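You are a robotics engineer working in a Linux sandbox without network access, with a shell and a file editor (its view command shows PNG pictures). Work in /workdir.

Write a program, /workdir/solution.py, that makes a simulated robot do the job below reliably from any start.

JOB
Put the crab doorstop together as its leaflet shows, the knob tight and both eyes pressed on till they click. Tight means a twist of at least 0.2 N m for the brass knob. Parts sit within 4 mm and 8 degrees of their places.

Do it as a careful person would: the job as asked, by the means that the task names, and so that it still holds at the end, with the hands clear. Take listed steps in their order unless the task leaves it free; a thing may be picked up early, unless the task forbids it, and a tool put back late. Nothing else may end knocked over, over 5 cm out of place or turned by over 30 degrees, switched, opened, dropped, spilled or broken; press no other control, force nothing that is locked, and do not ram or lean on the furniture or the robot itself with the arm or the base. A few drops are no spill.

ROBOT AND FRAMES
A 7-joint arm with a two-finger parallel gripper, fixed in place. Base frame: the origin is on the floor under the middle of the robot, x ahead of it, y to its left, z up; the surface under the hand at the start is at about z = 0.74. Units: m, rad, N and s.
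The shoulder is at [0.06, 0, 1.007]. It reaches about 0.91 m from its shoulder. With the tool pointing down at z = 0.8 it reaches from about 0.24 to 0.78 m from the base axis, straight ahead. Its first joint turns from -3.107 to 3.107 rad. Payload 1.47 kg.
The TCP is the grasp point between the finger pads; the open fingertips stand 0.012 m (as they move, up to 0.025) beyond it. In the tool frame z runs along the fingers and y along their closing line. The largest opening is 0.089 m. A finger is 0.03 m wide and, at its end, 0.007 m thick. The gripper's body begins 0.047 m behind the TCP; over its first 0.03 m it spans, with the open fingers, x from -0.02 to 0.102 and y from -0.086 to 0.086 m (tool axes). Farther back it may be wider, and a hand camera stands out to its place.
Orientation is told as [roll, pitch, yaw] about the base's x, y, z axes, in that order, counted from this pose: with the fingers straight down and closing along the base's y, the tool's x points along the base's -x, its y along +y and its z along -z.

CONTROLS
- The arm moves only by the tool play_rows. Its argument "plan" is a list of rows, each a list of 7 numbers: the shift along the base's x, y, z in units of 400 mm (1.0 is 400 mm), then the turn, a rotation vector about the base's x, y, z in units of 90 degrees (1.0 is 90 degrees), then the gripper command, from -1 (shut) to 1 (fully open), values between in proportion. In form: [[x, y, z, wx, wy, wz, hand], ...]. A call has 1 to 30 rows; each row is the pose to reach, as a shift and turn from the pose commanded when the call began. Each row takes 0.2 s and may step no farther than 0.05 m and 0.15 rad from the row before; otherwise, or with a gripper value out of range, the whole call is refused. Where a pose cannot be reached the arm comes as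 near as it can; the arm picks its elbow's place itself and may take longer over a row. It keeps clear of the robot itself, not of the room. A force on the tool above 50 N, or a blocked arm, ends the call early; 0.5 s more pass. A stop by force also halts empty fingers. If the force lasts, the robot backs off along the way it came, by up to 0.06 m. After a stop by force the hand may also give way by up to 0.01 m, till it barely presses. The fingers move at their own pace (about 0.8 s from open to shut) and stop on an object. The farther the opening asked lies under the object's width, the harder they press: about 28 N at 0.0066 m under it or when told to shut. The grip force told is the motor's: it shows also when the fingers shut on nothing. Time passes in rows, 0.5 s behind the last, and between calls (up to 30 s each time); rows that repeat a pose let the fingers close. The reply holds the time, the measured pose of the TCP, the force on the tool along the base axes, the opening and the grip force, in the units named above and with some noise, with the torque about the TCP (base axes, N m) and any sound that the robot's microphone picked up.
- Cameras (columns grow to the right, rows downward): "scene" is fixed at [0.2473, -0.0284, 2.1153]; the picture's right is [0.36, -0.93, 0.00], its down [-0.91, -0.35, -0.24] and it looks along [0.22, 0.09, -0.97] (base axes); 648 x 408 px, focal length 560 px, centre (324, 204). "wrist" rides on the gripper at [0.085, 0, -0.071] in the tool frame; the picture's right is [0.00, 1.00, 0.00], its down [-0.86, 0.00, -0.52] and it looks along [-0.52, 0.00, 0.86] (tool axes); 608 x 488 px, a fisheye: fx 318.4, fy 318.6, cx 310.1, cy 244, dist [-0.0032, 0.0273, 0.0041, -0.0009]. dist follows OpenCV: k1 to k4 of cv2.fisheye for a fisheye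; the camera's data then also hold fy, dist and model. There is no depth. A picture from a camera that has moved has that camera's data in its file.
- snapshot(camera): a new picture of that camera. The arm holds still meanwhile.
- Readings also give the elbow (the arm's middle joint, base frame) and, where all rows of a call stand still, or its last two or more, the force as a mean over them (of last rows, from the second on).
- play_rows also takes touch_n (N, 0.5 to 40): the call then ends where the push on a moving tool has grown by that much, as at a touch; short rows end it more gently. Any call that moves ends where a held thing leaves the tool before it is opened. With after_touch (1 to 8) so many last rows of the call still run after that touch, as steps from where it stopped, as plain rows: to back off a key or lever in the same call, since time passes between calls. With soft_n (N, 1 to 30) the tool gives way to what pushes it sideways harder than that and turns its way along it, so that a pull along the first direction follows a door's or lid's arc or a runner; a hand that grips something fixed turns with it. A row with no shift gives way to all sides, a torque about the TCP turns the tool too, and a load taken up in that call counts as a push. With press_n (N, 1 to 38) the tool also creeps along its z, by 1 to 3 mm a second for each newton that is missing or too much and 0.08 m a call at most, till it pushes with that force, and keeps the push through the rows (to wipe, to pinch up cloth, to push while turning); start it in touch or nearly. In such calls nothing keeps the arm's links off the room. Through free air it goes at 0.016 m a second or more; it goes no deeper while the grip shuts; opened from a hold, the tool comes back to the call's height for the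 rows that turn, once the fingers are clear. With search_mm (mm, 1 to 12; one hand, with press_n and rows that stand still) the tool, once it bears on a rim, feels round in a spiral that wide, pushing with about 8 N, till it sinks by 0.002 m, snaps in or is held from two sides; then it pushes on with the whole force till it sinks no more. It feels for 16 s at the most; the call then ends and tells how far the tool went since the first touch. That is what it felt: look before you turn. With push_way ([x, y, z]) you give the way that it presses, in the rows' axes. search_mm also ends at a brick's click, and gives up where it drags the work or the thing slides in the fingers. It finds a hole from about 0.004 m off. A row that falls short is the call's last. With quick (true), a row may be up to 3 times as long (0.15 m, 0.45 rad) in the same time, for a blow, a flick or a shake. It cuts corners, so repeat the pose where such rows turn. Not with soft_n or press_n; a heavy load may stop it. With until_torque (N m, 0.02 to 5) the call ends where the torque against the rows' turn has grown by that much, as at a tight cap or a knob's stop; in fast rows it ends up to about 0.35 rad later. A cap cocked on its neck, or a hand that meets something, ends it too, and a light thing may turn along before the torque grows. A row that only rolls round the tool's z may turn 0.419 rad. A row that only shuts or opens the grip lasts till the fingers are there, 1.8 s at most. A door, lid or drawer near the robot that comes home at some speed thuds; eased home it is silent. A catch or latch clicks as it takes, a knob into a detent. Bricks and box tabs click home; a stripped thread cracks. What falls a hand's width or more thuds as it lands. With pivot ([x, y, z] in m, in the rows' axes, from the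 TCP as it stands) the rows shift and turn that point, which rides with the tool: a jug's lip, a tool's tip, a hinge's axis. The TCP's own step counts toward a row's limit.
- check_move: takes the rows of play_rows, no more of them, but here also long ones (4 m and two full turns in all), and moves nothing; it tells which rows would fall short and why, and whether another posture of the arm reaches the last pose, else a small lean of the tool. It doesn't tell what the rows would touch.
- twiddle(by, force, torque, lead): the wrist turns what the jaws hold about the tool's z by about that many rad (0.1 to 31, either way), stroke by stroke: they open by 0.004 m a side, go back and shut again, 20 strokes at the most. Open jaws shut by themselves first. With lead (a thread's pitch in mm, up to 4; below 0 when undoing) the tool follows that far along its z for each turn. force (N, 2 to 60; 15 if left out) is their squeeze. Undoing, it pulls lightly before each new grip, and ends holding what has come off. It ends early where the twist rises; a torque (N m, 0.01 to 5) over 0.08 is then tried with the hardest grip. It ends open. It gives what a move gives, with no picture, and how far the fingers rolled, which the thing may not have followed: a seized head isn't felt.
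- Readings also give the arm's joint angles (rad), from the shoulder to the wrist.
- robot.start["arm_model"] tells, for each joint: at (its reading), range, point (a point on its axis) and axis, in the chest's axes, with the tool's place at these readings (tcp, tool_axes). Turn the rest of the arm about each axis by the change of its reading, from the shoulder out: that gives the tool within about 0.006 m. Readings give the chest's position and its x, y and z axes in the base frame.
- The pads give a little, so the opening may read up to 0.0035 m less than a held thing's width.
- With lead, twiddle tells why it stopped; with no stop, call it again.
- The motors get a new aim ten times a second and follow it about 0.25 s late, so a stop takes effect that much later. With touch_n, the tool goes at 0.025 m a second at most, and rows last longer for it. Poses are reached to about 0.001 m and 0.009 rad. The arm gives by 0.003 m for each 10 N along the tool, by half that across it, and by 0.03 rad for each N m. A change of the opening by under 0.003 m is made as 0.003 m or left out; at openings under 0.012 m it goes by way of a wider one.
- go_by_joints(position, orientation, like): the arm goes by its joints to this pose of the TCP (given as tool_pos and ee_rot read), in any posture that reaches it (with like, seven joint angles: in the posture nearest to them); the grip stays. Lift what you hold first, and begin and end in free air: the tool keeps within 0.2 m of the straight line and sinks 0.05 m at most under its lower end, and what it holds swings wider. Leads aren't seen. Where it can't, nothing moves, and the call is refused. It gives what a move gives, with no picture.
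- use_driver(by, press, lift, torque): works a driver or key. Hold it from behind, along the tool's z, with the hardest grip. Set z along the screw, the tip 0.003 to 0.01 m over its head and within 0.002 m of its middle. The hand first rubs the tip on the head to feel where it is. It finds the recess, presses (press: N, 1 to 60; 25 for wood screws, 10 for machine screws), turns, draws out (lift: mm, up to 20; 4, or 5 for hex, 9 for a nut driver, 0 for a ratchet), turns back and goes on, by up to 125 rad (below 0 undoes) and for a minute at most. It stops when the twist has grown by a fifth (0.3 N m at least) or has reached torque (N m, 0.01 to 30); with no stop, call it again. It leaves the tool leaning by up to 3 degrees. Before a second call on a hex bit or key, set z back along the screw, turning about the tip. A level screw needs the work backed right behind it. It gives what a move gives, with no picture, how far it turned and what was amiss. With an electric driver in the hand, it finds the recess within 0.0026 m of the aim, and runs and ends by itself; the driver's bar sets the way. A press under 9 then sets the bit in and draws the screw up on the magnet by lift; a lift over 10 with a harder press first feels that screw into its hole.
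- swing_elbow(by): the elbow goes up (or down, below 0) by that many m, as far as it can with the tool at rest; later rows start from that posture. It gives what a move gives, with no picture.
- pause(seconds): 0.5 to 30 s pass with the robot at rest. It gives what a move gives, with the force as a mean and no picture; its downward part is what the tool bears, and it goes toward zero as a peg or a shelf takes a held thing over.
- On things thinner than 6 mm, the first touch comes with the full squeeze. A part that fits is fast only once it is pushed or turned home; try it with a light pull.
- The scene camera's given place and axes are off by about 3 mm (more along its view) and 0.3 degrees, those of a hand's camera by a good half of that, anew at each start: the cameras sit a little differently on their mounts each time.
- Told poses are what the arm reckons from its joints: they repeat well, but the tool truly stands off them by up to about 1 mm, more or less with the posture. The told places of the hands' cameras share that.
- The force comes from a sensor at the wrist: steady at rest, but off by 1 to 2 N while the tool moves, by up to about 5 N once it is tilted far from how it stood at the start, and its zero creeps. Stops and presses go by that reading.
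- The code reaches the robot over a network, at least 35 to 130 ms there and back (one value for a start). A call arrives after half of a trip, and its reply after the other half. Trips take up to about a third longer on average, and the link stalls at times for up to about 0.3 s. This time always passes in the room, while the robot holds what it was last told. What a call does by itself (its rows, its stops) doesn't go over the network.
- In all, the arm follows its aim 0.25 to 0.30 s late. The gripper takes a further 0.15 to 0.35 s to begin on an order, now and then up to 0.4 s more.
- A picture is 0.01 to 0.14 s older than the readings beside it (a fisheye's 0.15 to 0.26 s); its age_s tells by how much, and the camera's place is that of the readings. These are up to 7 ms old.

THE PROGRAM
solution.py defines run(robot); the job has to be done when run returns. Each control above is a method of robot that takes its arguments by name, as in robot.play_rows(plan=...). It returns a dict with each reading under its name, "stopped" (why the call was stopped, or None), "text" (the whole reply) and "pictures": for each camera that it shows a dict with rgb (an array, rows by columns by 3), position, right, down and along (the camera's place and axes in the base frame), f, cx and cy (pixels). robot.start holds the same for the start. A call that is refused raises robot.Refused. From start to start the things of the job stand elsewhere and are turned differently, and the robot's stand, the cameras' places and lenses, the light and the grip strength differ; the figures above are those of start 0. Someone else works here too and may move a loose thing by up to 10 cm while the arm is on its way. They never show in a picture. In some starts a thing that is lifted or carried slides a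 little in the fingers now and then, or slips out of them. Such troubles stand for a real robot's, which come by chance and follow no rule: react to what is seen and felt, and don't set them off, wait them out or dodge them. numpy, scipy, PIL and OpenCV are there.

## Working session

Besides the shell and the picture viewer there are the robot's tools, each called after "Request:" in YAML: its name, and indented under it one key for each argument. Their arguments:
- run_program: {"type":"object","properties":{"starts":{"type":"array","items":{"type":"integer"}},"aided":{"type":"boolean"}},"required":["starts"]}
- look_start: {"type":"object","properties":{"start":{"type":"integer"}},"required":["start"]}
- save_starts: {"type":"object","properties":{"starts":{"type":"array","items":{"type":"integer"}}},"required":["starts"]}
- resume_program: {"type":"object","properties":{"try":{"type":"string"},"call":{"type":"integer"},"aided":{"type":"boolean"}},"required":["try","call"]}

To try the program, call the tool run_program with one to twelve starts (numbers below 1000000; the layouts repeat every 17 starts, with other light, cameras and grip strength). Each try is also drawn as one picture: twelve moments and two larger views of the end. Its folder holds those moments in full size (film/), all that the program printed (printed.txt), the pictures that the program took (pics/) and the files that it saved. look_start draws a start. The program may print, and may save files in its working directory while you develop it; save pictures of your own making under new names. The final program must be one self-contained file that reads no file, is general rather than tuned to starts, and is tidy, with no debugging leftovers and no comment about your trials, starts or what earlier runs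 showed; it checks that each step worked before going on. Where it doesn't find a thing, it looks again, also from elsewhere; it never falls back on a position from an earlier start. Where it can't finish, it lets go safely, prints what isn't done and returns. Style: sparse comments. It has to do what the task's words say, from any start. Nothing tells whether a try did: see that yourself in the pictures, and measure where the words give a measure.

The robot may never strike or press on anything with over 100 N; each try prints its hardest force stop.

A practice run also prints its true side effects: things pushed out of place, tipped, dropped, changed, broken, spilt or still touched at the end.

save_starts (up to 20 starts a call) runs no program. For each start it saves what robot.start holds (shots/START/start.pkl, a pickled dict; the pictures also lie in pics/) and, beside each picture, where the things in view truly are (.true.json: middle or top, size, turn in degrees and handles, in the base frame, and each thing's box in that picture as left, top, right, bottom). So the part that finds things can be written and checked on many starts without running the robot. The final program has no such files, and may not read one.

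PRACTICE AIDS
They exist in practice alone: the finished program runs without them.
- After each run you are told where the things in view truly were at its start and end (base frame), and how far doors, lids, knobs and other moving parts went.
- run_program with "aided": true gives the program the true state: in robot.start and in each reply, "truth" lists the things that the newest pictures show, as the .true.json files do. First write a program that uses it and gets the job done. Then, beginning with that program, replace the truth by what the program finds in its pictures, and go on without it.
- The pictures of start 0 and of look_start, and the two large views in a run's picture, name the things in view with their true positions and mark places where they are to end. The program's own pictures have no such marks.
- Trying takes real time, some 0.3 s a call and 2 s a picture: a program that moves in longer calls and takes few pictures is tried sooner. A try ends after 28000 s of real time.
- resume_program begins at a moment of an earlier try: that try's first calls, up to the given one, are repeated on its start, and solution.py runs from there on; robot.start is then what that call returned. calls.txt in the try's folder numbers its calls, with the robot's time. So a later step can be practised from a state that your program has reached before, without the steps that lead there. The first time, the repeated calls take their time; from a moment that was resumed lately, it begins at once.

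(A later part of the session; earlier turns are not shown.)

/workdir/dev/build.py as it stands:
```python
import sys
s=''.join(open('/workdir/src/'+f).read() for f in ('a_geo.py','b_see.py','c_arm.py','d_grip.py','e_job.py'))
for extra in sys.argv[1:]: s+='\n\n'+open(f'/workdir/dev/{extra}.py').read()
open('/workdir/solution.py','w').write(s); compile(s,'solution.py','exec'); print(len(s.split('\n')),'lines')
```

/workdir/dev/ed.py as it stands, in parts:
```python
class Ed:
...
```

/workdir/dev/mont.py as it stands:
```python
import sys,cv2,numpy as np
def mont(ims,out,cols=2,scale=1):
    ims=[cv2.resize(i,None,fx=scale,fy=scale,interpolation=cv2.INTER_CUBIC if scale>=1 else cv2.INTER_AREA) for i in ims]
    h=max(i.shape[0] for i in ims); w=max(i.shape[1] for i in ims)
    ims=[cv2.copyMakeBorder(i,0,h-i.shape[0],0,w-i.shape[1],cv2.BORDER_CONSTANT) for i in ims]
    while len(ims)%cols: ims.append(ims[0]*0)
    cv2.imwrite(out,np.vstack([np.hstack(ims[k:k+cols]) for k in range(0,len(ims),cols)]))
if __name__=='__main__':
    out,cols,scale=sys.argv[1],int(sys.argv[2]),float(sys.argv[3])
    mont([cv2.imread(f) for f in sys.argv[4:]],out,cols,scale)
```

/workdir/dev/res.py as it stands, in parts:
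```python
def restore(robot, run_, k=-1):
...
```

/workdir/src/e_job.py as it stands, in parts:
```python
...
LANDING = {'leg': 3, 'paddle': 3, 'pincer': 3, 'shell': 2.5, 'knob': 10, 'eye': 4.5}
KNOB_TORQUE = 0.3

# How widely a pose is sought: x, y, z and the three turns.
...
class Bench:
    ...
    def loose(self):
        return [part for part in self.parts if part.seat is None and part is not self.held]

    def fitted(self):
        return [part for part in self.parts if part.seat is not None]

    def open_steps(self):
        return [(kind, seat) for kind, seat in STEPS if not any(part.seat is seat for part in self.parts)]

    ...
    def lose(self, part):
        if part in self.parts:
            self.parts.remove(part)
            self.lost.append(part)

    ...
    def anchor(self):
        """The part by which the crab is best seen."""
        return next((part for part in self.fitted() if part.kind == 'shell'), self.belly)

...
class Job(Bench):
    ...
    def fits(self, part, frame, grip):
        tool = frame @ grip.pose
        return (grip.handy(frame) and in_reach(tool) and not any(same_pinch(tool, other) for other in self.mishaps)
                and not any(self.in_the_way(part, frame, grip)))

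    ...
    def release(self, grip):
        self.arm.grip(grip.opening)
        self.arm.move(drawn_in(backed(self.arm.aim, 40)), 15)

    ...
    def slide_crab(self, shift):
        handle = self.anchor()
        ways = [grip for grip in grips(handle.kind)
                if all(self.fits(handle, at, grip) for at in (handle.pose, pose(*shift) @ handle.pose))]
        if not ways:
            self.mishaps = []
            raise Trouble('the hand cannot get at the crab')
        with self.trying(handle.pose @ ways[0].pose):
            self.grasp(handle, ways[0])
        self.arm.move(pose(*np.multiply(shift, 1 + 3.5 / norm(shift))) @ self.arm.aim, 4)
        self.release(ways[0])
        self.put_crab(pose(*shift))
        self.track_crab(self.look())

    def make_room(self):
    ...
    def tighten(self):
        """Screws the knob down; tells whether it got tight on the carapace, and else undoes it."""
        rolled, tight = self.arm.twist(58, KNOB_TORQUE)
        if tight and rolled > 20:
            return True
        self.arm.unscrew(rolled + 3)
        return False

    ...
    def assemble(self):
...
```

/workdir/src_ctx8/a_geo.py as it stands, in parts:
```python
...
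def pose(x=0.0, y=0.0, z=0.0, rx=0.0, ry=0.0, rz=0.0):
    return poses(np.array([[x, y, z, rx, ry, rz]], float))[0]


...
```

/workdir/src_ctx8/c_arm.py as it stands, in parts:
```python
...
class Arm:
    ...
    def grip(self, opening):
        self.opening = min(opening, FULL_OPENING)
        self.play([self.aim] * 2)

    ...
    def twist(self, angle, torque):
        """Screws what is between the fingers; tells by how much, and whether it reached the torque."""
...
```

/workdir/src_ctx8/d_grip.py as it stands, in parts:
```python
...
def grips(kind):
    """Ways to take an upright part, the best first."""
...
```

View /workdir/runs/038_start311/film.png

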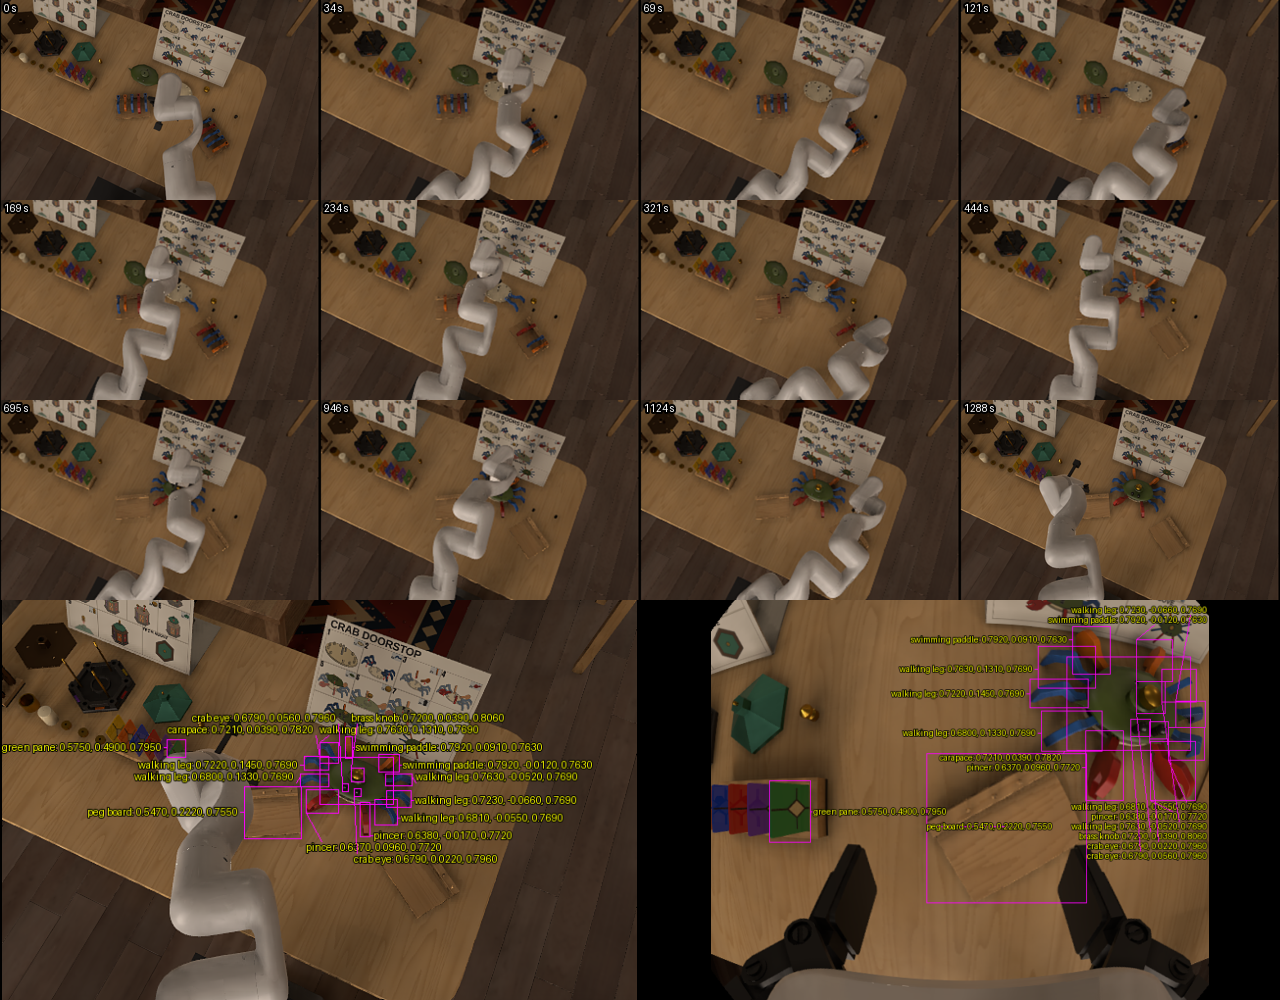

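```bash
cd /workdir && cat > dev/snaps.py <<'E'
import sys,glob,cv2
sys.path.insert(0,'/workdir/dev')
from mont import mont
run=sys.argv[1]; a,b=int(sys.argv[2]),int(sys.argv[3]); scale=float(sys.argv[4]) if len(sys.argv)>4 else 0.5
calls=[int(l.split()[0]) for l in open(f'/workdir/runs/{run}/calls.txt') if 'snapshot' in l and l.split()[0].isdigit()]
pics=sorted(glob.glob(f'/workdir/runs/{run}/pics/*_wrist.png'),key=lambda p:int(p.split('/')[-1].split('_')[0]))[1:]
print(len(calls),len(pics))
ims=[]
for c,p in zip(calls,pics):
    if a<=c<=b:
        im=cv2.imread(p); im=cv2.convertScaleAbs(im,alpha=1.5); cv2.putText(im,str(c),(8,40),0,1.3,(255,255,255),3); ims.append(im); print(c,p.split('/')[-1],end='; ')
mont(ims,'/workdir/v/m.png',int(sys.argv[5]) if len(sys.argv)>5 else 5,scale)
E
python dev/snaps.py 038_start311 345 490 0.5
```

```text
89 89
347 393_wrist.png; 351 397_wrist.png; 359 405_wrist.png; 375 422_wrist.png; 379 426_wrist.png; 383 430_wrist.png; 387 434_wrist.png; 391 439_wrist.png; 395 443_wrist.png; 399 447_wrist.png; 419 470_wrist.png; 423 474_wrist.png; 427 478_wrist.png; 431 482_wrist.png; 447 499_wrist.png; 454 506_wrist.png; 458 510_wrist.png; 462 514_wrist.png; 471 523_wrist.png; 482 536_wrist.png; 486 540_wrist.png; 
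```

View /workdir/v/m.png

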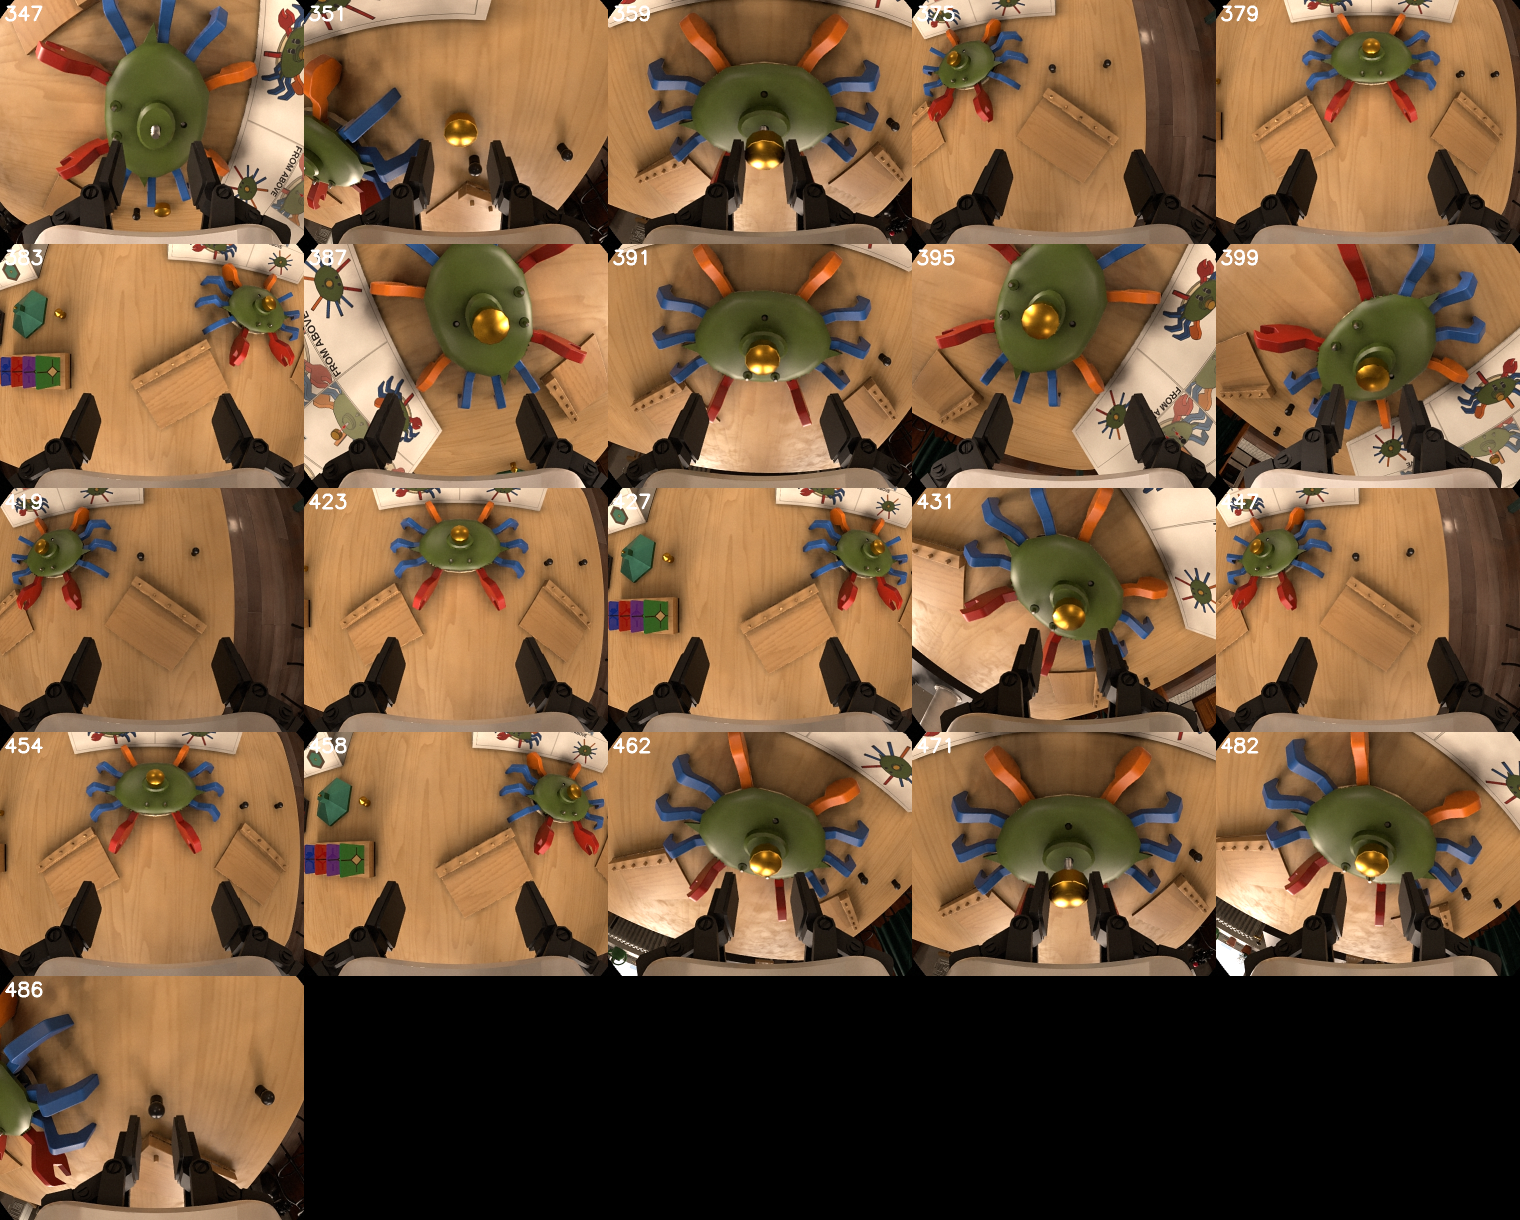

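```bash
cd /workdir && cat > solution.py <<'E'
def run(robot):
    print(robot.start['text'])
    print(robot.start.get('stopped'))
E
```

```text
(no output)
```

Request:
resume_program:
  try: "038_start311"
  call: 364

```text
start 311: the program ran to its end; ended at 575 s after 0 calls; force stops 0; side effects: crab knob is still touched; picture: runs/040_start311/film.png
truly, at the start (base frame, m): walking leg middle [0.522, 0.289, 0.775], turned -151.0 degrees; swimming paddle middle [0.541, 0.259, 0.769], turned -151.0 degrees; walking leg middle [0.556, 0.228, 0.775], turned -151.0 degrees; pincer middle [0.565, 0.192, 0.778], turned -151.0 degrees; walking leg middle [0.591, 0.166, 0.775], turned -151.0 degrees; walking leg middle [0.605, -0.146, 0.775], turned 145.0 degrees; pincer middle [0.577, -0.17, 0.778], turned 145.0 degrees; walking leg middle [0.565, -0.204, 0.775], turned 145.0 degrees; walking leg middle [0.545, -0.232, 0.775], turned 145.0 degrees; swimming paddle middle [0.526, -0.262, 0.769], turned 145.0 degrees; carapace middle [0.741, 0.245, 0.752], turned -95.0 degrees; brass knob middle [0.795, -0.095, 0.751], turned -84.0 degrees; crab eye middle [0.699, -0.168, 0.752], turned -53.0 degrees; crab eye middle [0.713, -0.285, 0.752], turned -114.0 degrees; crab belly middle [0.72, 0.04, 0.775], turned -90.0 degrees; peg board middle [0.556, -0.198, 0.755], turned -125.0 degrees
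truly, at the end (base frame, m): walking leg middle [0.763, 0.131, 0.769], turned 62.0 degrees; swimming paddle middle [0.792, -0.012, 0.763], turned -30.0 degrees; walking leg middle [0.723, 0.145, 0.769], turned 88.0 degrees; pincer middle [0.637, 0.096, 0.772], turned 152.0 degrees; walking leg middle [0.681, 0.134, 0.769], turned 116.0 degrees; walking leg middle [0.681, -0.054, 0.769], turned -115.0 degrees; pincer middle [0.637, -0.016, 0.772], turned -153.0 degrees; walking leg middle [0.722, -0.066, 0.769], turned -88.0 degrees; walking leg middle [0.763, -0.051, 0.769], turned -62.0 degrees; swimming paddle middle [0.792, 0.091, 0.763], turned 30.0 degrees; carapace middle [0.721, 0.039, 0.783], turned -90.0 degrees; brass knob middle [0.72, 0.04, 0.812], turned 44.0 degrees; crab eye middle [0.699, -0.168, 0.752], turned -53.0 degrees; crab eye middle [0.713, -0.285, 0.752], turned -114.0 degrees; crab belly middle [0.72, 0.04, 0.775], turned -90.0 degrees; crab leaflet middle [0.943, 0.04, 0.873], turned -90.0 degrees
clock: 574.6
tool_pos: [0.7194, 0.0394, 0.848]
ee_rot: [0.0, 0.003, 2.998]
ft_force: [-0.6, -0.2, 1.0]
mean force: [-0.18, 0.23, 2.18]
ft_torque: [0.05, -0.07, -0.02]
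finger_gap: 0.0
grasp_force: 22.1
joint angles: [0.068, 0.778, -0.012, 1.257, 0.01, 1.103, 0.199]
elbow: [0.303, 0.016, 1.179]
chest position: [-0.0, -0.0002, 1.0069]
chest axes: [[1.0, 0.0, 0.0], [0.0, 1.0, 0.0], [0.0, 0.0, 1.0]]
fingers rolled: 10.175
strokes: 5
stopped: the grip shut on nothing
the grip shut on nothing
```

Request:
resume_program:
  try: "038_start311"
  call: 365

```text
start 311: the program ran to its end; ended at 577 s after 0 calls; force stops 0; side effects: crab knob is still touched; picture: runs/041_start311/film.png
truly, at the start (base frame, m): walking leg middle [0.522, 0.289, 0.775], turned -151.0 degrees; swimming paddle middle [0.541, 0.259, 0.769], turned -151.0 degrees; walking leg middle [0.556, 0.228, 0.775], turned -151.0 degrees; pincer middle [0.565, 0.192, 0.778], turned -151.0 degrees; walking leg middle [0.591, 0.166, 0.775], turned -151.0 degrees; walking leg middle [0.605, -0.146, 0.775], turned 145.0 degrees; pincer middle [0.577, -0.17, 0.778], turned 145.0 degrees; walking leg middle [0.565, -0.204, 0.775], turned 145.0 degrees; walking leg middle [0.545, -0.232, 0.775], turned 145.0 degrees; swimming paddle middle [0.526, -0.262, 0.769], turned 145.0 degrees; carapace middle [0.741, 0.245, 0.752], turned -95.0 degrees; brass knob middle [0.795, -0.095, 0.751], turned -84.0 degrees; crab eye middle [0.699, -0.168, 0.752], turned -53.0 degrees; crab eye middle [0.713, -0.285, 0.752], turned -114.0 degrees; crab belly middle [0.72, 0.04, 0.775], turned -90.0 degrees; peg board middle [0.556, -0.198, 0.755], turned -125.0 degrees
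truly, at the end (base frame, m): walking leg middle [0.763, 0.131, 0.769], turned 62.0 degrees; swimming paddle middle [0.792, -0.012, 0.763], turned -30.0 degrees; walking leg middle [0.723, 0.145, 0.769], turned 88.0 degrees; pincer middle [0.637, 0.096, 0.772], turned 152.0 degrees; walking leg middle [0.681, 0.134, 0.769], turned 116.0 degrees; walking leg middle [0.681, -0.054, 0.769], turned -115.0 degrees; pincer middle [0.637, -0.016, 0.772], turned -153.0 degrees; walking leg middle [0.722, -0.066, 0.769], turned -88.0 degrees; walking leg middle [0.763, -0.051, 0.769], turned -62.0 degrees; swimming paddle middle [0.792, 0.091, 0.763], turned 30.0 degrees; carapace middle [0.721, 0.039, 0.783], turned -90.0 degrees; brass knob middle [0.72, 0.04, 0.812], turned 44.0 degrees; crab eye middle [0.699, -0.168, 0.752], turned -53.0 degrees; crab eye middle [0.713, -0.285, 0.752], turned -114.0 degrees; crab belly middle [0.72, 0.04, 0.775], turned -90.0 degrees; crab leaflet middle [0.943, 0.04, 0.873], turned -90.0 degrees
clock: 577.0
tool_pos: [0.7196, 0.0394, 0.8481]
ee_rot: [-0.002, 0.003, 2.998]
ft_force: [-0.6, -0.3, 0.2]
mean force: [-0.88, -0.32, 0.48]
ft_torque: [0.07, -0.08, -0.03]
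finger_gap: 0.0
grasp_force: 22.1
joint angles: [0.068, 0.778, -0.012, 1.257, 0.01, 1.103, 0.199]
elbow: [0.303, 0.016, 1.179]
chest position: [-0.0, -0.0002, 1.0069]
chest axes: [[1.0, 0.0, 0.0], [0.0, 1.0, 0.0], [0.0, 0.0, 1.0]]
fingers rolled: 0.0
strokes: 0
stopped: the grip shut on nothing
the grip shut on nothing
```

Request:
resume_program:
  try: "038_start311"
  call: 478

```text
start 311: the program ran to its end; ended at 1046 s after 0 calls; force stops 0; side effects: none; picture: runs/042_start311/film.png
truly, at the start (base frame, m): walking leg middle [0.522, 0.289, 0.775], turned -151.0 degrees; swimming paddle middle [0.541, 0.259, 0.769], turned -151.0 degrees; walking leg middle [0.556, 0.228, 0.775], turned -151.0 degrees; pincer middle [0.565, 0.192, 0.778], turned -151.0 degrees; walking leg middle [0.591, 0.166, 0.775], turned -151.0 degrees; walking leg middle [0.605, -0.146, 0.775], turned 145.0 degrees; pincer middle [0.577, -0.17, 0.778], turned 145.0 degrees; walking leg middle [0.565, -0.204, 0.775], turned 145.0 degrees; walking leg middle [0.545, -0.232, 0.775], turned 145.0 degrees; swimming paddle middle [0.526, -0.262, 0.769], turned 145.0 degrees; carapace middle [0.741, 0.245, 0.752], turned -95.0 degrees; brass knob middle [0.795, -0.095, 0.751], turned -84.0 degrees; crab eye middle [0.699, -0.168, 0.752], turned -53.0 degrees; crab eye middle [0.713, -0.285, 0.752], turned -114.0 degrees; crab belly middle [0.72, 0.04, 0.775], turned -90.0 degrees; peg board middle [0.556, -0.198, 0.755], turned -125.0 degrees
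truly, at the end (base frame, m): walking leg middle [0.763, 0.131, 0.769], turned 62.0 degrees; swimming paddle middle [0.792, -0.012, 0.763], turned -30.0 degrees; walking leg middle [0.722, 0.145, 0.769], turned 88.0 degrees; pincer middle [0.637, 0.096, 0.772], turned 152.0 degrees; walking leg middle [0.68, 0.133, 0.769], turned 115.0 degrees; walking leg middle [0.681, -0.055, 0.769], turned -115.0 degrees; pincer middle [0.638, -0.017, 0.772], turned -153.0 degrees; walking leg middle [0.723, -0.066, 0.769], turned -88.0 degrees; walking leg middle [0.763, -0.052, 0.769], turned -63.0 degrees; swimming paddle middle [0.792, 0.091, 0.763], turned 30.0 degrees; carapace middle [0.721, 0.039, 0.782], turned -89.0 degrees; brass knob middle [0.72, 0.039, 0.806], turned 50.0 degrees; crab eye middle [0.699, -0.168, 0.752], turned -53.0 degrees; crab eye middle [0.713, -0.285, 0.752], turned -114.0 degrees; crab belly middle [0.72, 0.039, 0.775], turned -90.0 degrees; crab leaflet middle [0.943, 0.04, 0.873], turned -90.0 degrees
clock: 1045.6
tool_pos: [0.7221, 0.0391, 0.8266]
ee_rot: [0.009, -0.089, 2.825]
ft_force: [0.0, -0.6, 0.5]
mean force: [-0.2, -0.58, 0.44]
ft_torque: [0.07, 0.0, -0.04]
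finger_gap: 0.0463
grasp_force: 0.0
joint angles: [0.051, 0.913, 0.0, 1.068, 0.026, 1.246, 0.358]
elbow: [0.324, 0.013, 1.145]
chest position: [-0.0, -0.0002, 1.0069]
chest axes: [[1.0, 0.0, 0.0], [0.0, 1.0, 0.0], [0.0, 0.0, 1.0]]
fingers rolled: 3.386
strokes: 4
stopped: the twist at the wrist rose to the torque asked for
the twist at the wrist rose to the torque asked for
```

```bash
cd /workdir && python dev/build.py && md5sum solution.py dev/solution_038.py && python dev/snaps.py 038_start302 490 720 0.42 6; sed -n '490,$p' runs/038_start302/calls.txt | awk '{printf "%s:%s ", $1, substr($4,1,4)}'; cat runs/038_start302/printed.txt
```

```text
1834 lines
efce6b13165a03773daa8b6fea647fe6  solution.py
efce6b13165a03773daa8b6fea647fe6  dev/solution_038.py
145 145
500 552_wrist.png; 504 557_wrist.png; 514 567_wrist.png; 531 584_wrist.png; 535 589_wrist.png; 550 604_wrist.png; 554 608_wrist.png; 558 612_wrist.png; 562 616_wrist.png; 566 620_wrist.png; 570 624_wrist.png; 576 631_wrist.png; 580 635_wrist.png; 584 639_wrist.png; 590 645_wrist.png; 594 649_wrist.png; 598 653_wrist.png; 604 659_wrist.png; 608 664_wrist.png; 612 668_wrist.png; 618 674_wrist.png; 622 678_wrist.png; 626 682_wrist.png; 632 688_wrist.png; 636 692_wrist.png; 640 696_wrist.png; 644 701_wrist.png; 648 705_wrist.png; 652 709_wrist.png; 656 713_wrist.png; 663 720_wrist.png; 667 724_wrist.png; 673 730_wrist.png; 677 734_wrist.png; 681 738_wrist.png; 685 742_wrist.png; 689 746_wrist.png; 693 750_wrist.png; 700 758_wrist.png; 707 765_wrist.png; 711 769_wrist.png; 717 775_wrist.png; 490:play 491:play 492:play 493:play 494:twid 495:twid 496:twid 497:play 498:play 499:paus 500:snap 501:chec 502:play 503:paus 504:snap 505:play 506:play 507:play 508:play 509:play 510:play 511:chec 512:play 513:paus 514:snap 515:play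 516:play 517:play 518:play 519:play 520:play 521:play 522:play 523:play 524:play 525:play 526:play 527:play 528:play 529:play 530:paus 531:snap 532:chec 533:play 534:paus 535:snap 536:play 537:play 538:play 539:play 540:play 541:chec 542:play 543:paus 544:play 545:play 546:play 547:chec 548:play 549:paus 550:snap 551:chec 552:play 553:paus 554:snap 555:chec 556:play 557:paus 558:snap 559:chec 560:play 561:paus 562:snap 563:chec 564:play 565:paus 566:snap 567:chec 568:play 569:paus 570:snap 571:chec 572:play 573:chec 574:play 575:paus 576:snap 577:chec 578:play 579:paus 580:snap 581:chec 582:play 583:paus 584:snap 585:chec 586:play 587:chec 588:play 589:paus 590:snap 591:chec 592:play 593:paus 594:snap 595:chec 596:play 597:paus 598:snap 599:chec 600:play 601:chec 602:play 603:paus 604:snap 605:chec 606:play 607:paus 608:snap 609:chec 610:play 611:paus 612:snap 613:chec 614:play 615:chec 616:play 617:paus 618:snap 619:chec 620:play 621:paus 622:snap 623:chec 624:play 625:paus 626:snap 627:chec 628:play 629:chec 630:play 631:paus 632:snap 633:chec 634:play 635:paus 636:snap 637:chec 638:play 639:paus 640:snap 641:chec 642:play 643:paus 644:snap 645:chec 646:play 647:paus 648:snap 649:chec 650:play 651:paus 652:snap 653:chec 654:play 655:paus 656:snap 657:chec 658:play 659:go_b 660:chec 661:play 662:paus 663:snap 664:chec 665:play 666:paus 667:snap 668:paus 669:play 670:chec 671:play 672:paus 673:snap 674:chec 675:play 676:paus 677:snap 678:chec 679:play 680:paus 681:snap 682:chec 683:play 684:paus 685:snap 686:chec 687:play 688:paus 689:snap 690:chec 691:play 692:paus 693:snap 694:paus 695:play 696:play 697:chec 698:play 699:paus 700:snap 701:chec 702:play 703:go_b 704:chec 705:play 706:paus 707:snap 708:chec 709:play 710:paus 711:snap 712:paus 713:play 714:chec 715:play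 716:paus 717:snap 718:chec 719:play 720:paus 721:snap 722:chec 723:play 724:paus 725:snap 726:paus 727:play 728:chec 729:play 730:paus 731:snap 732:chec 733:play 734:paus 735:snap 736:chec 737:play 738:paus 739:snap 740:paus 741:play 742:chec 743:play 744:paus 745:snap 746:chec 747:play 748:paus 749:snap 750:chec 751:play 752:paus 753:snap 754:paus 755:play 756:chec 757:play 758:paus 759:snap 760:chec 761:play 762:paus 763:snap 764:chec 765:play 766:paus 767:snap 768:paus 769:play 770:chec 771:play 772:paus 773:snap 774:chec 775:play 776:paus 777:snap 778:chec 779:play 780:paus 781:snap 782:paus 783:play 784:chec 785:play 786:paus 787:snap 788:chec 789:play 790:paus 791:snap 792:chec 793:play 794:paus 795:snap 796:paus 797:play 798:chec 799:play 800:paus 801:snap 802:chec 803:play 804:paus 805:snap 806:chec 807:play 808:paus 809:snap 810:paus 811:play 812:chec 813:play 814:paus 815:snap 816:chec 817:play 818:paus 819:snap 820:chec 821:play 822:paus 823:snap 824:paus 825:play 826:chec 827:play 828:paus 829:snap 830:chec 831:play 832:paus 833:snap 834:chec 835:play 836:paus 837:snap 838:paus 839:play 840:chec 841:play 842:paus 843:snap 844:chec 845:play 846:paus 847:snap 848:chec 849:play 850:paus 851:snap 852:paus 853:play 854:chec 855:play Stopped: the hand cannot get at the crab. Not done: eye.
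```

View /workdir/v/m.png

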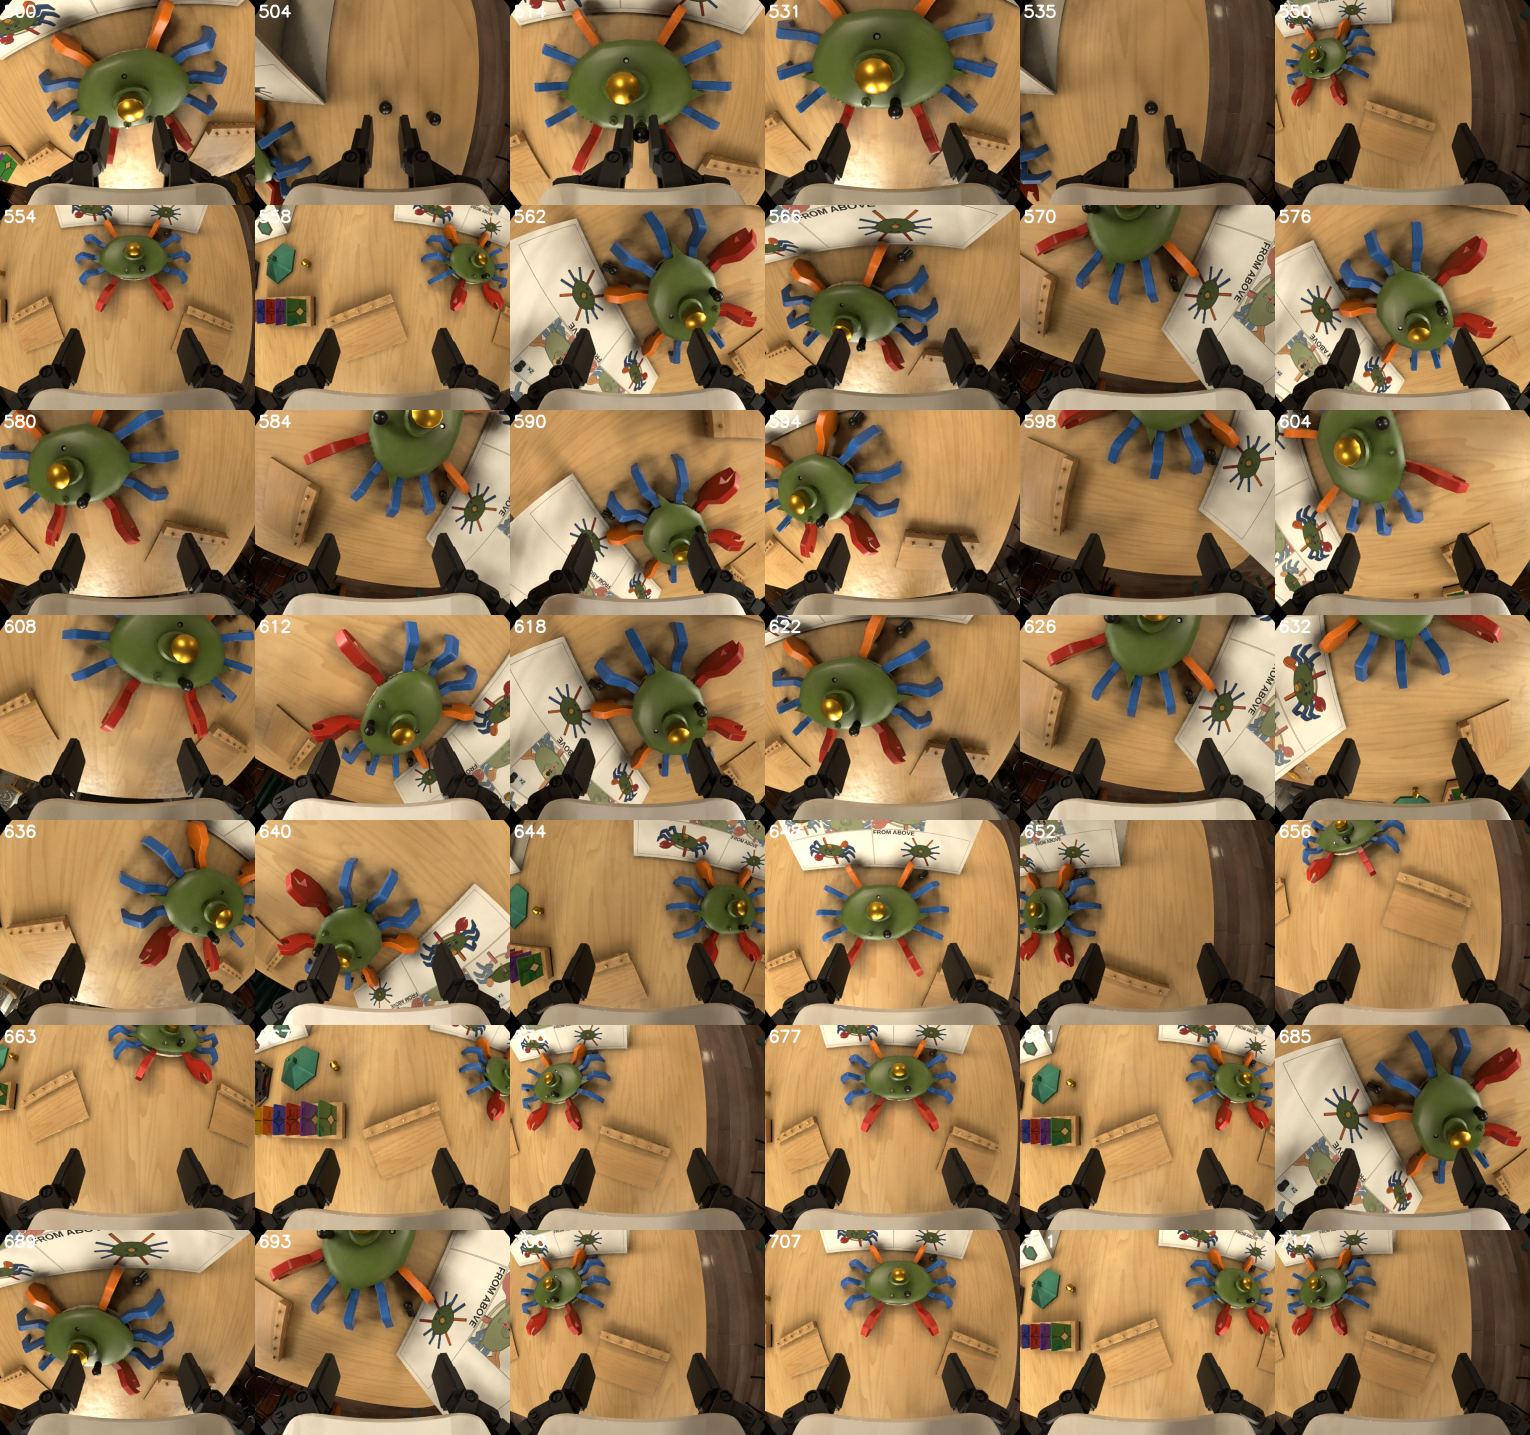

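```bash
cd /workdir && cat dev/inj.py dev/inj2.py dev/s.sh dev/ed.py dev/state.py; tail -42 runs/039_start302/trace.txt | cut -c1-190
```

```text
# fault injection: lets the held part fall during a carry
import zlib
_play = Arm.play; _init = Job.__init__
def _jinit(self, robot):
    _init(self, robot); _S['job'] = self
    rng = np.random.default_rng(zlib.crc32(robot.start['pictures']['wrist']['rgb'].tobytes()))
    _S['rng'] = rng; _S['picks'] = 0; _S['drops'] = set(rng.choice(np.arange(1, 15), 3, replace=False).tolist()); _S['armed'] = False
Job.__init__ = _jinit
_mount = Job.mount
def mount(self, kind, seat):
    _S['picks'] += 1; _S['armed'] = _S['picks'] in _S['drops']
    return _mount(self, kind, seat)
Job.mount = mount
def play(self, frames, **o):
    j = _S['job']
    if _S['armed'] and j and j.held and not o and len(frames) > 2:
        _S['armed'] = False
        k = int(_S['rng'].integers(1, len(frames) + 1)); _play(self, frames[:k])
        say('INJECT drop', short(j.held.at(self.tool @ j.in_hand)))
        self.opening = self.gap + 14; _play(self, [self.aim] * 3); self.opening = 0; _play(self, [self.aim] * 3)
        self.reading = dict(self.reading, stopped='injected slip'); return True
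    return _play(self, frames, **o)
Arm.play = play
# fault injection: knob left half screwed, click not heard, false alarm on a fastened part
_tighten, _ph, _confirm = Job.tighten, Job.press_home, Job.confirm
_F = set()
def tighten(self):
    if 'k' not in _F:
        _F.add('k'); self.arm.twist(15, KNOB_TORQUE); self.arm.grip(0); self.let_go(); say('INJECT knob left'); raise Trouble('injected')
    return _tighten(self)
def press_home(self, eye):
    r = _ph(self, eye)
    if 'e' not in _F:
        _F.add('e'); say('INJECT no click', r); return False
    return r
def confirm(self, part, seat):
    if part.kind in ROUND and part.kind not in _F:
        _F.add(part.kind); self.lose(part); say('INJECT false alarm'); raise Trouble('injected')
    return _confirm(self, part, seat)
Job.tighten, Job.press_home, Job.confirm = tighten, press_home, confirm
#!/bin/bash
# summary of a run's traces
for d in /workdir/runs/$1*; do echo "== $(basename $d)"; grep -E "INJECT|TROUBLE|Traceback|Error|shift|slide_crab|seek|J7|SHORT|REFUSED|cpu|out of reach|search_mm|-> False" $d/trace.txt | grep -v "injected slip" | sed -E 's/grip\((w[0-9.]+,awk[0-9]+),[^)]*\)/\1/; s/\.[0-9]+([],])/\1/g; s/the arm stopped: stopped in row [0-9]+: //; s/; the commanded.*//; s/play_rows \{.press_n.: 6.*touch:/search/; s/ +/ /g' | cut -c1-${2:-110} | head -${3:-30}; tail -1 $d/printed.txt | cut -c1-90; done
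class Ed:
    def __init__(s,f): s.f='/workdir/src/'+f; s.s=open(s.f).read()
    def __call__(s,a,b):
        assert s.s.count(a)==1,(s.s.count(a),a)
        s.s=s.s.replace(a,b); open(s.f,'w').write(s.s)
import sys; _n=__name__; __name__='x'; exec(open("dry.py").read()); __name__=_n
class R0:
    start=dict(finger_gap=.089,ee_rot=[0,0,0],tool_pos=[.45,0,1.0]); Refused=KeyError
Dry.survey=lambda self: None
def state(run,k=-1):
    V=views(run); v,T,h=get(V[k]); j=Job(R0); j.__class__=Dry; j.log=[]
    for t in T:
        if t.kind=='belly': j.belly=t
        elif t.kind=='leaflet': j.leaflet=t
        elif t.kind=='board': j.boards.append(t)
        else:
            if t.seat is not None: t.seat=[s for k_,s in STEPS if np.allclose(s,t.seat) and k_==t.kind][0]
            j.parts.append(t)
    j.ground=Ground([get(V[i]|{'err':V[6]['err']})[0] for i in range(3)],[t for t in get(V[6])[1] if t.kind!='leaflet'])
    return j
def plan_view(j,extra=(),s=1.2):
    im=np.full((int(520*s),int(800*s),3),230,np.uint8); C={'leg':(255,80,0),'paddle':(0,130,255),'pincer':(0,0,200),'shell':(0,130,0),'knob':(0,200,230),'eye':(0,0,0),'belly':(150,170,170),'board':(90,130,170),'leaflet':(255,255,255),'hand':(200,0,200)}
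    for t in [*j.things(),*extra]:
        for c in t.shape.corners:
            P=moved(t.pose,c); cv2.fillConvexPoly(im,cv2.convexHull(np.int32(np.c_[420-P[:,1],900-P[:,0]]*s)),C[t.kind])
    return im
[323   653] pick eye[806.7,-242.6,-0.0,0.0,-0.0,-0.1] grip(w15.5,awk21,[-5.1,0.0,30.2,177.0,-0.0,32.8])
[326   659]  v54 grasp eye[806.8,-242.6,-0.1,-0.0,-0.0,-0.1] d [ 0.07 -0.03 -0.12 -0.   -0.01  0.  ] shows [0.93 0.82] 27
[328   662]  play_rows {'touch_n': 6} z 30.4 F [0.4 0.4 0.1] Tz -0.02 gap 0.0243 
[329   664]  shut on 15.7
[330   665]  play_rows {'touch_n': 5} z 42.2 F [0.1 0.1 0. ] Tz -0.01 gap 0.0157 
[330   665] mount eye [17.0,-42.0,42.8,0.0,0.0,0.0]
[330   665]  lower [17.0,-42.0,42.8,0.0,0.0,0.0] 
[333   670]   v55 track_held eye[668.1,15.3,67.4,0.1,-0.3,0.9] d [ 0.44 -0.06  0.01  0.29  0.14  0.  ] shows [0.97 0.76] 30
[333   670]   v55 track_crab shell[709.6,32.8,30.2,-0.0,-0.0,-89.1] d [ 0.21  0.06  0.19 -0.   -0.   -0.14] shows [0.87 0.99] 149
[335   674]   play_rows {'touch_n': 5} z 74.5 F [-0.7  0.6  3.4] Tz -0.04 gap 0.0157 
[337   676]  press_home eye[667.9,15.1,43.0,-0.0,0.0,0.9]
[338   677]   shut on 0.0
[342   683]   play_rows {'touch_n': 5} z 93.3 F [0.2 0.2 0.8] Tz 0.0 gap 0.0 stopped in row 9: touch
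[343   686]   play_rows {'press_n': 14, 'soft_n': 1, 'push_way': [0, 0, -1]} z 91.9 F [-0.2  0.3 14. ] Tz 0.0 gap 0.0 heard: snap
[345   689]   -> True
[345   689]  confirm eye[667.9,15.1,43.0,-0.0,0.0,0.9] [17.0,-42.0,42.8,0.0,0.0,0.0]
[347   690]   v56 confirm eye[668.8,15.3,43.5,0.2,-1.8,1.0] d [ 0.91  0.19  0.47  0.19 -1.75  0.07] shows [0.93 0.49] 42
[347   690] pick eye[792.0,-302.9,-0.0,-0.0,-0.0,0.1] grip(w15.5,awk21,[-5.1,0.0,30.2,177.0,-0.0,32.8])
[350   696]  v57 grasp eye[791.9,-302.7,-0.1,-0.0,-0.0,0.1] d [-0.11  0.27 -0.1  -0.   -0.01  0.  ] shows [0.93 0.85] 28
[354   701]  play_rows {'touch_n': 6} z 30.0 F [0.4 0.3 0.1] Tz -0.02 gap 0.0248 
[355   703]  shut on 15.7
[356   704]  play_rows {'touch_n': 5} z 41.9 F [0.6 0.7 0.4] Tz -0.04 gap 0.0157 
[356   704] mount eye [-17.0,-42.0,42.8,0.0,0.0,0.0]
[356   704]  lower [-17.0,-42.0,42.8,0.0,0.0,0.0] 
[359   709]   v58 track_held eye[667.8,48.8,66.9,0.1,-0.2,1.0] d [ 0.59 -0.03 -0.06  0.14  0.15  0.  ] shows [0.9  0.75] 30
[359   709]   v58 track_crab shell[709.5,32.5,30.1,-0.0,0.0,-89.0] d [ 0.26 -0.13  0.12 -0.   -0.    0.07] shows [0.92 0.98] 116
[363   714]   play_rows {'touch_n': 5} z 74.5 F [-0.6  1.1  4.4] Tz -0.03 gap 0.0157 
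[365   718]  press_home eye[667.2,48.8,42.9,-0.0,0.0,1.0]
[366   719]   shut on 0.0
[370   725]   play_rows {'touch_n': 5} z 93.7 F [0.2 0.9 1.2] Tz 0.0 gap 0.0 stopped in row 9: touch
[371   728]   play_rows {'press_n': 14, 'soft_n': 1, 'push_way': [0, 0, -1]} z 93.1 F [-0.9  0.9 14.4] Tz 0.0 gap 0.0 
[372   731]   play_rows {'press_n': 22, 'soft_n': 1, 'push_way': [0, 0, -1]} z 92.9 F [-1.2  0.4 21.7] Tz 0.0 gap 0.0 
[373   734]   play_rows {'press_n': 30, 'soft_n': 1, 'push_way': [0, 0, -1]} z 91.8 F [-0.1  0.6 29.5] Tz 0.0 gap 0.0 heard: snap
[375   737]   -> True
[375   737]  confirm eye[667.2,48.8,42.9,-0.0,0.0,1.0] [-17.0,-42.0,42.8,0.0,0.0,0.0]
[377   738]   v59 confirm eye[668.4,49.2,43.7,0.1,-2.0,0.8] d [ 1.19  0.37  0.75  0.1  -2.01 -0.17] shows [0.93 0.52] 42
[377   738] recover
[379   742]  play_rows {'touch_n': 8} z 150.6 F [0.3 0.7 0.2] Tz -0.01 gap 0.0883 
[380   743]  survey
[389   754]   v61 track_crab shell[709.6,32.6,29.6,-0.0,0.0,-88.9] d [-0.09  0.15 -0.36 -0.    0.    0.09] shows [0.86 0.98] 155
[389   754]   found belly[709.7,32.8,-0.5,0.1,-0.0,-88.9] leaflet[824.5,45.3,0.0,0.0,0.0,-3.5] board[550.7,-185.4,0.0,0.0,0.0,160.9] board[575.3,345.3,0.0,-0.0,-0.0,-159.2]
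[389   754] cpu 22
```

```bash
cd /workdir/dev && python - <<'E'
exec(open('ed.py').read()); rep=Ed('e_job.py')
rep("""        handle = self.anchor()
        ways = [grip for grip in grips(handle.kind)
                if all(self.fits(handle, at, grip) for at in (handle.pose, pose(*shift) @ handle.pose))]
""","""        \"\"\"Slides the crab over the table by its stud, boss or knob, whichever is on top.\"\"\"
        handle = next((part for part in self.fitted() if part.kind == 'knob'), self.anchor())
        ways = [grip for grip in grips(handle.kind) if not (handle.kind == 'knob' and grip.awkward)
                and all(self.fits(handle, at, grip) for at in (handle.pose, pose(*shift) @ handle.pose))]
""")
rep("""self.arm.aim, 4)
        self.release(ways[0])
""","""self.arm.aim, 4)
        if handle.kind == 'knob':
            self.arm.twist(KNOB_TURN, KNOB_TORQUE)
        self.release(ways[0])
""")
rep("self.arm.twist(58, KNOB_TORQUE)","self.arm.twist(KNOB_TURN, KNOB_TORQUE)")
rep("KNOB_TORQUE = 0.3\n","# The knob's twist in N m, and the most that it is turned, in rad.\nKNOB_TORQUE, KNOB_TURN = 0.3, 58\n")
E
cat > x.py <<'E'
def _run(robot):
    job = restore(robot, '039_start302', 57)
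    job.fastened = [p.seat for p in job.fitted()]
    eye = job.loose()[0]; eye.pose = pose(790, -100, 60); job.lose(eye)
    try:
        job.assemble(); print('The crab doorstop is together.')
    except (Trouble, robot.Refused) as trouble:
        print('Stopped:', trouble, [k for k, _ in job.open_steps()])
E
python build.py dev res x
```

```text
1967 lines
```

Request:
resume_program:
  try: "038_start302"
  call: 546

```text
start 302: the program ran to its end; ended at 1320 s after 283 calls; force stops 0; side effects: none; picture: runs/043_start302/film.png
truly, at the start (base frame, m): walking leg middle [0.514, 0.397, 0.775], turned -159.0 degrees; swimming paddle middle [0.528, 0.365, 0.769], turned -159.0 degrees; walking leg middle [0.539, 0.332, 0.775], turned -159.0 degrees; pincer middle [0.543, 0.296, 0.778], turned -159.0 degrees; walking leg middle [0.564, 0.267, 0.775], turned -159.0 degrees; walking leg middle [0.538, -0.106, 0.775], turned 161.0 degrees; pincer middle [0.517, -0.136, 0.778], turned 161.0 degrees; walking leg middle [0.515, -0.172, 0.775], turned 161.0 degrees; walking leg middle [0.503, -0.205, 0.775], turned 161.0 degrees; swimming paddle middle [0.493, -0.239, 0.769], turned 161.0 degrees; carapace middle [0.723, 0.29, 0.752], turned -95.0 degrees; brass knob middle [0.644, -0.141, 0.751], turned -55.0 degrees; crab eye middle [0.807, -0.242, 0.752], turned -90.0 degrees; crab eye middle [0.793, -0.302, 0.752], turned -127.0 degrees; peg board middle [0.53, 0.328, 0.755], turned -69.0 degrees; green pane middle [0.575, 0.49, 0.795], turned 0.0 degrees
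truly, at the end (base frame, m): walking leg middle [0.725, 0.147, 0.769], turned 62.0 degrees; swimming paddle middle [0.755, 0.108, 0.763], turned 31.0 degrees; walking leg middle [0.684, 0.161, 0.769], turned 88.0 degrees; pincer middle [0.6, 0.112, 0.772], turned 152.0 degrees; walking leg middle [0.643, 0.149, 0.769], turned 115.0 degrees; walking leg middle [0.644, -0.038, 0.769], turned -114.0 degrees; pincer middle [0.601, -0.002, 0.772], turned -151.0 degrees; walking leg middle [0.686, -0.05, 0.769], turned -87.0 degrees; walking leg middle [0.726, -0.035, 0.769], turned -61.0 degrees; swimming paddle middle [0.755, 0.005, 0.763], turned -30.0 degrees; carapace middle [0.683, 0.056, 0.782], turned -89.0 degrees; brass knob middle [0.683, 0.056, 0.806], turned -83.0 degrees; crab eye middle [0.641, 0.038, 0.796], turned -88.0 degrees; crab eye middle [0.641, 0.072, 0.796], turned 166.0 degrees; peg board middle [0.53, 0.328, 0.755], turned -69.0 degrees; green pane middle [0.575, 0.49, 0.795], turned 0.0 degrees
The crab doorstop is together.
```

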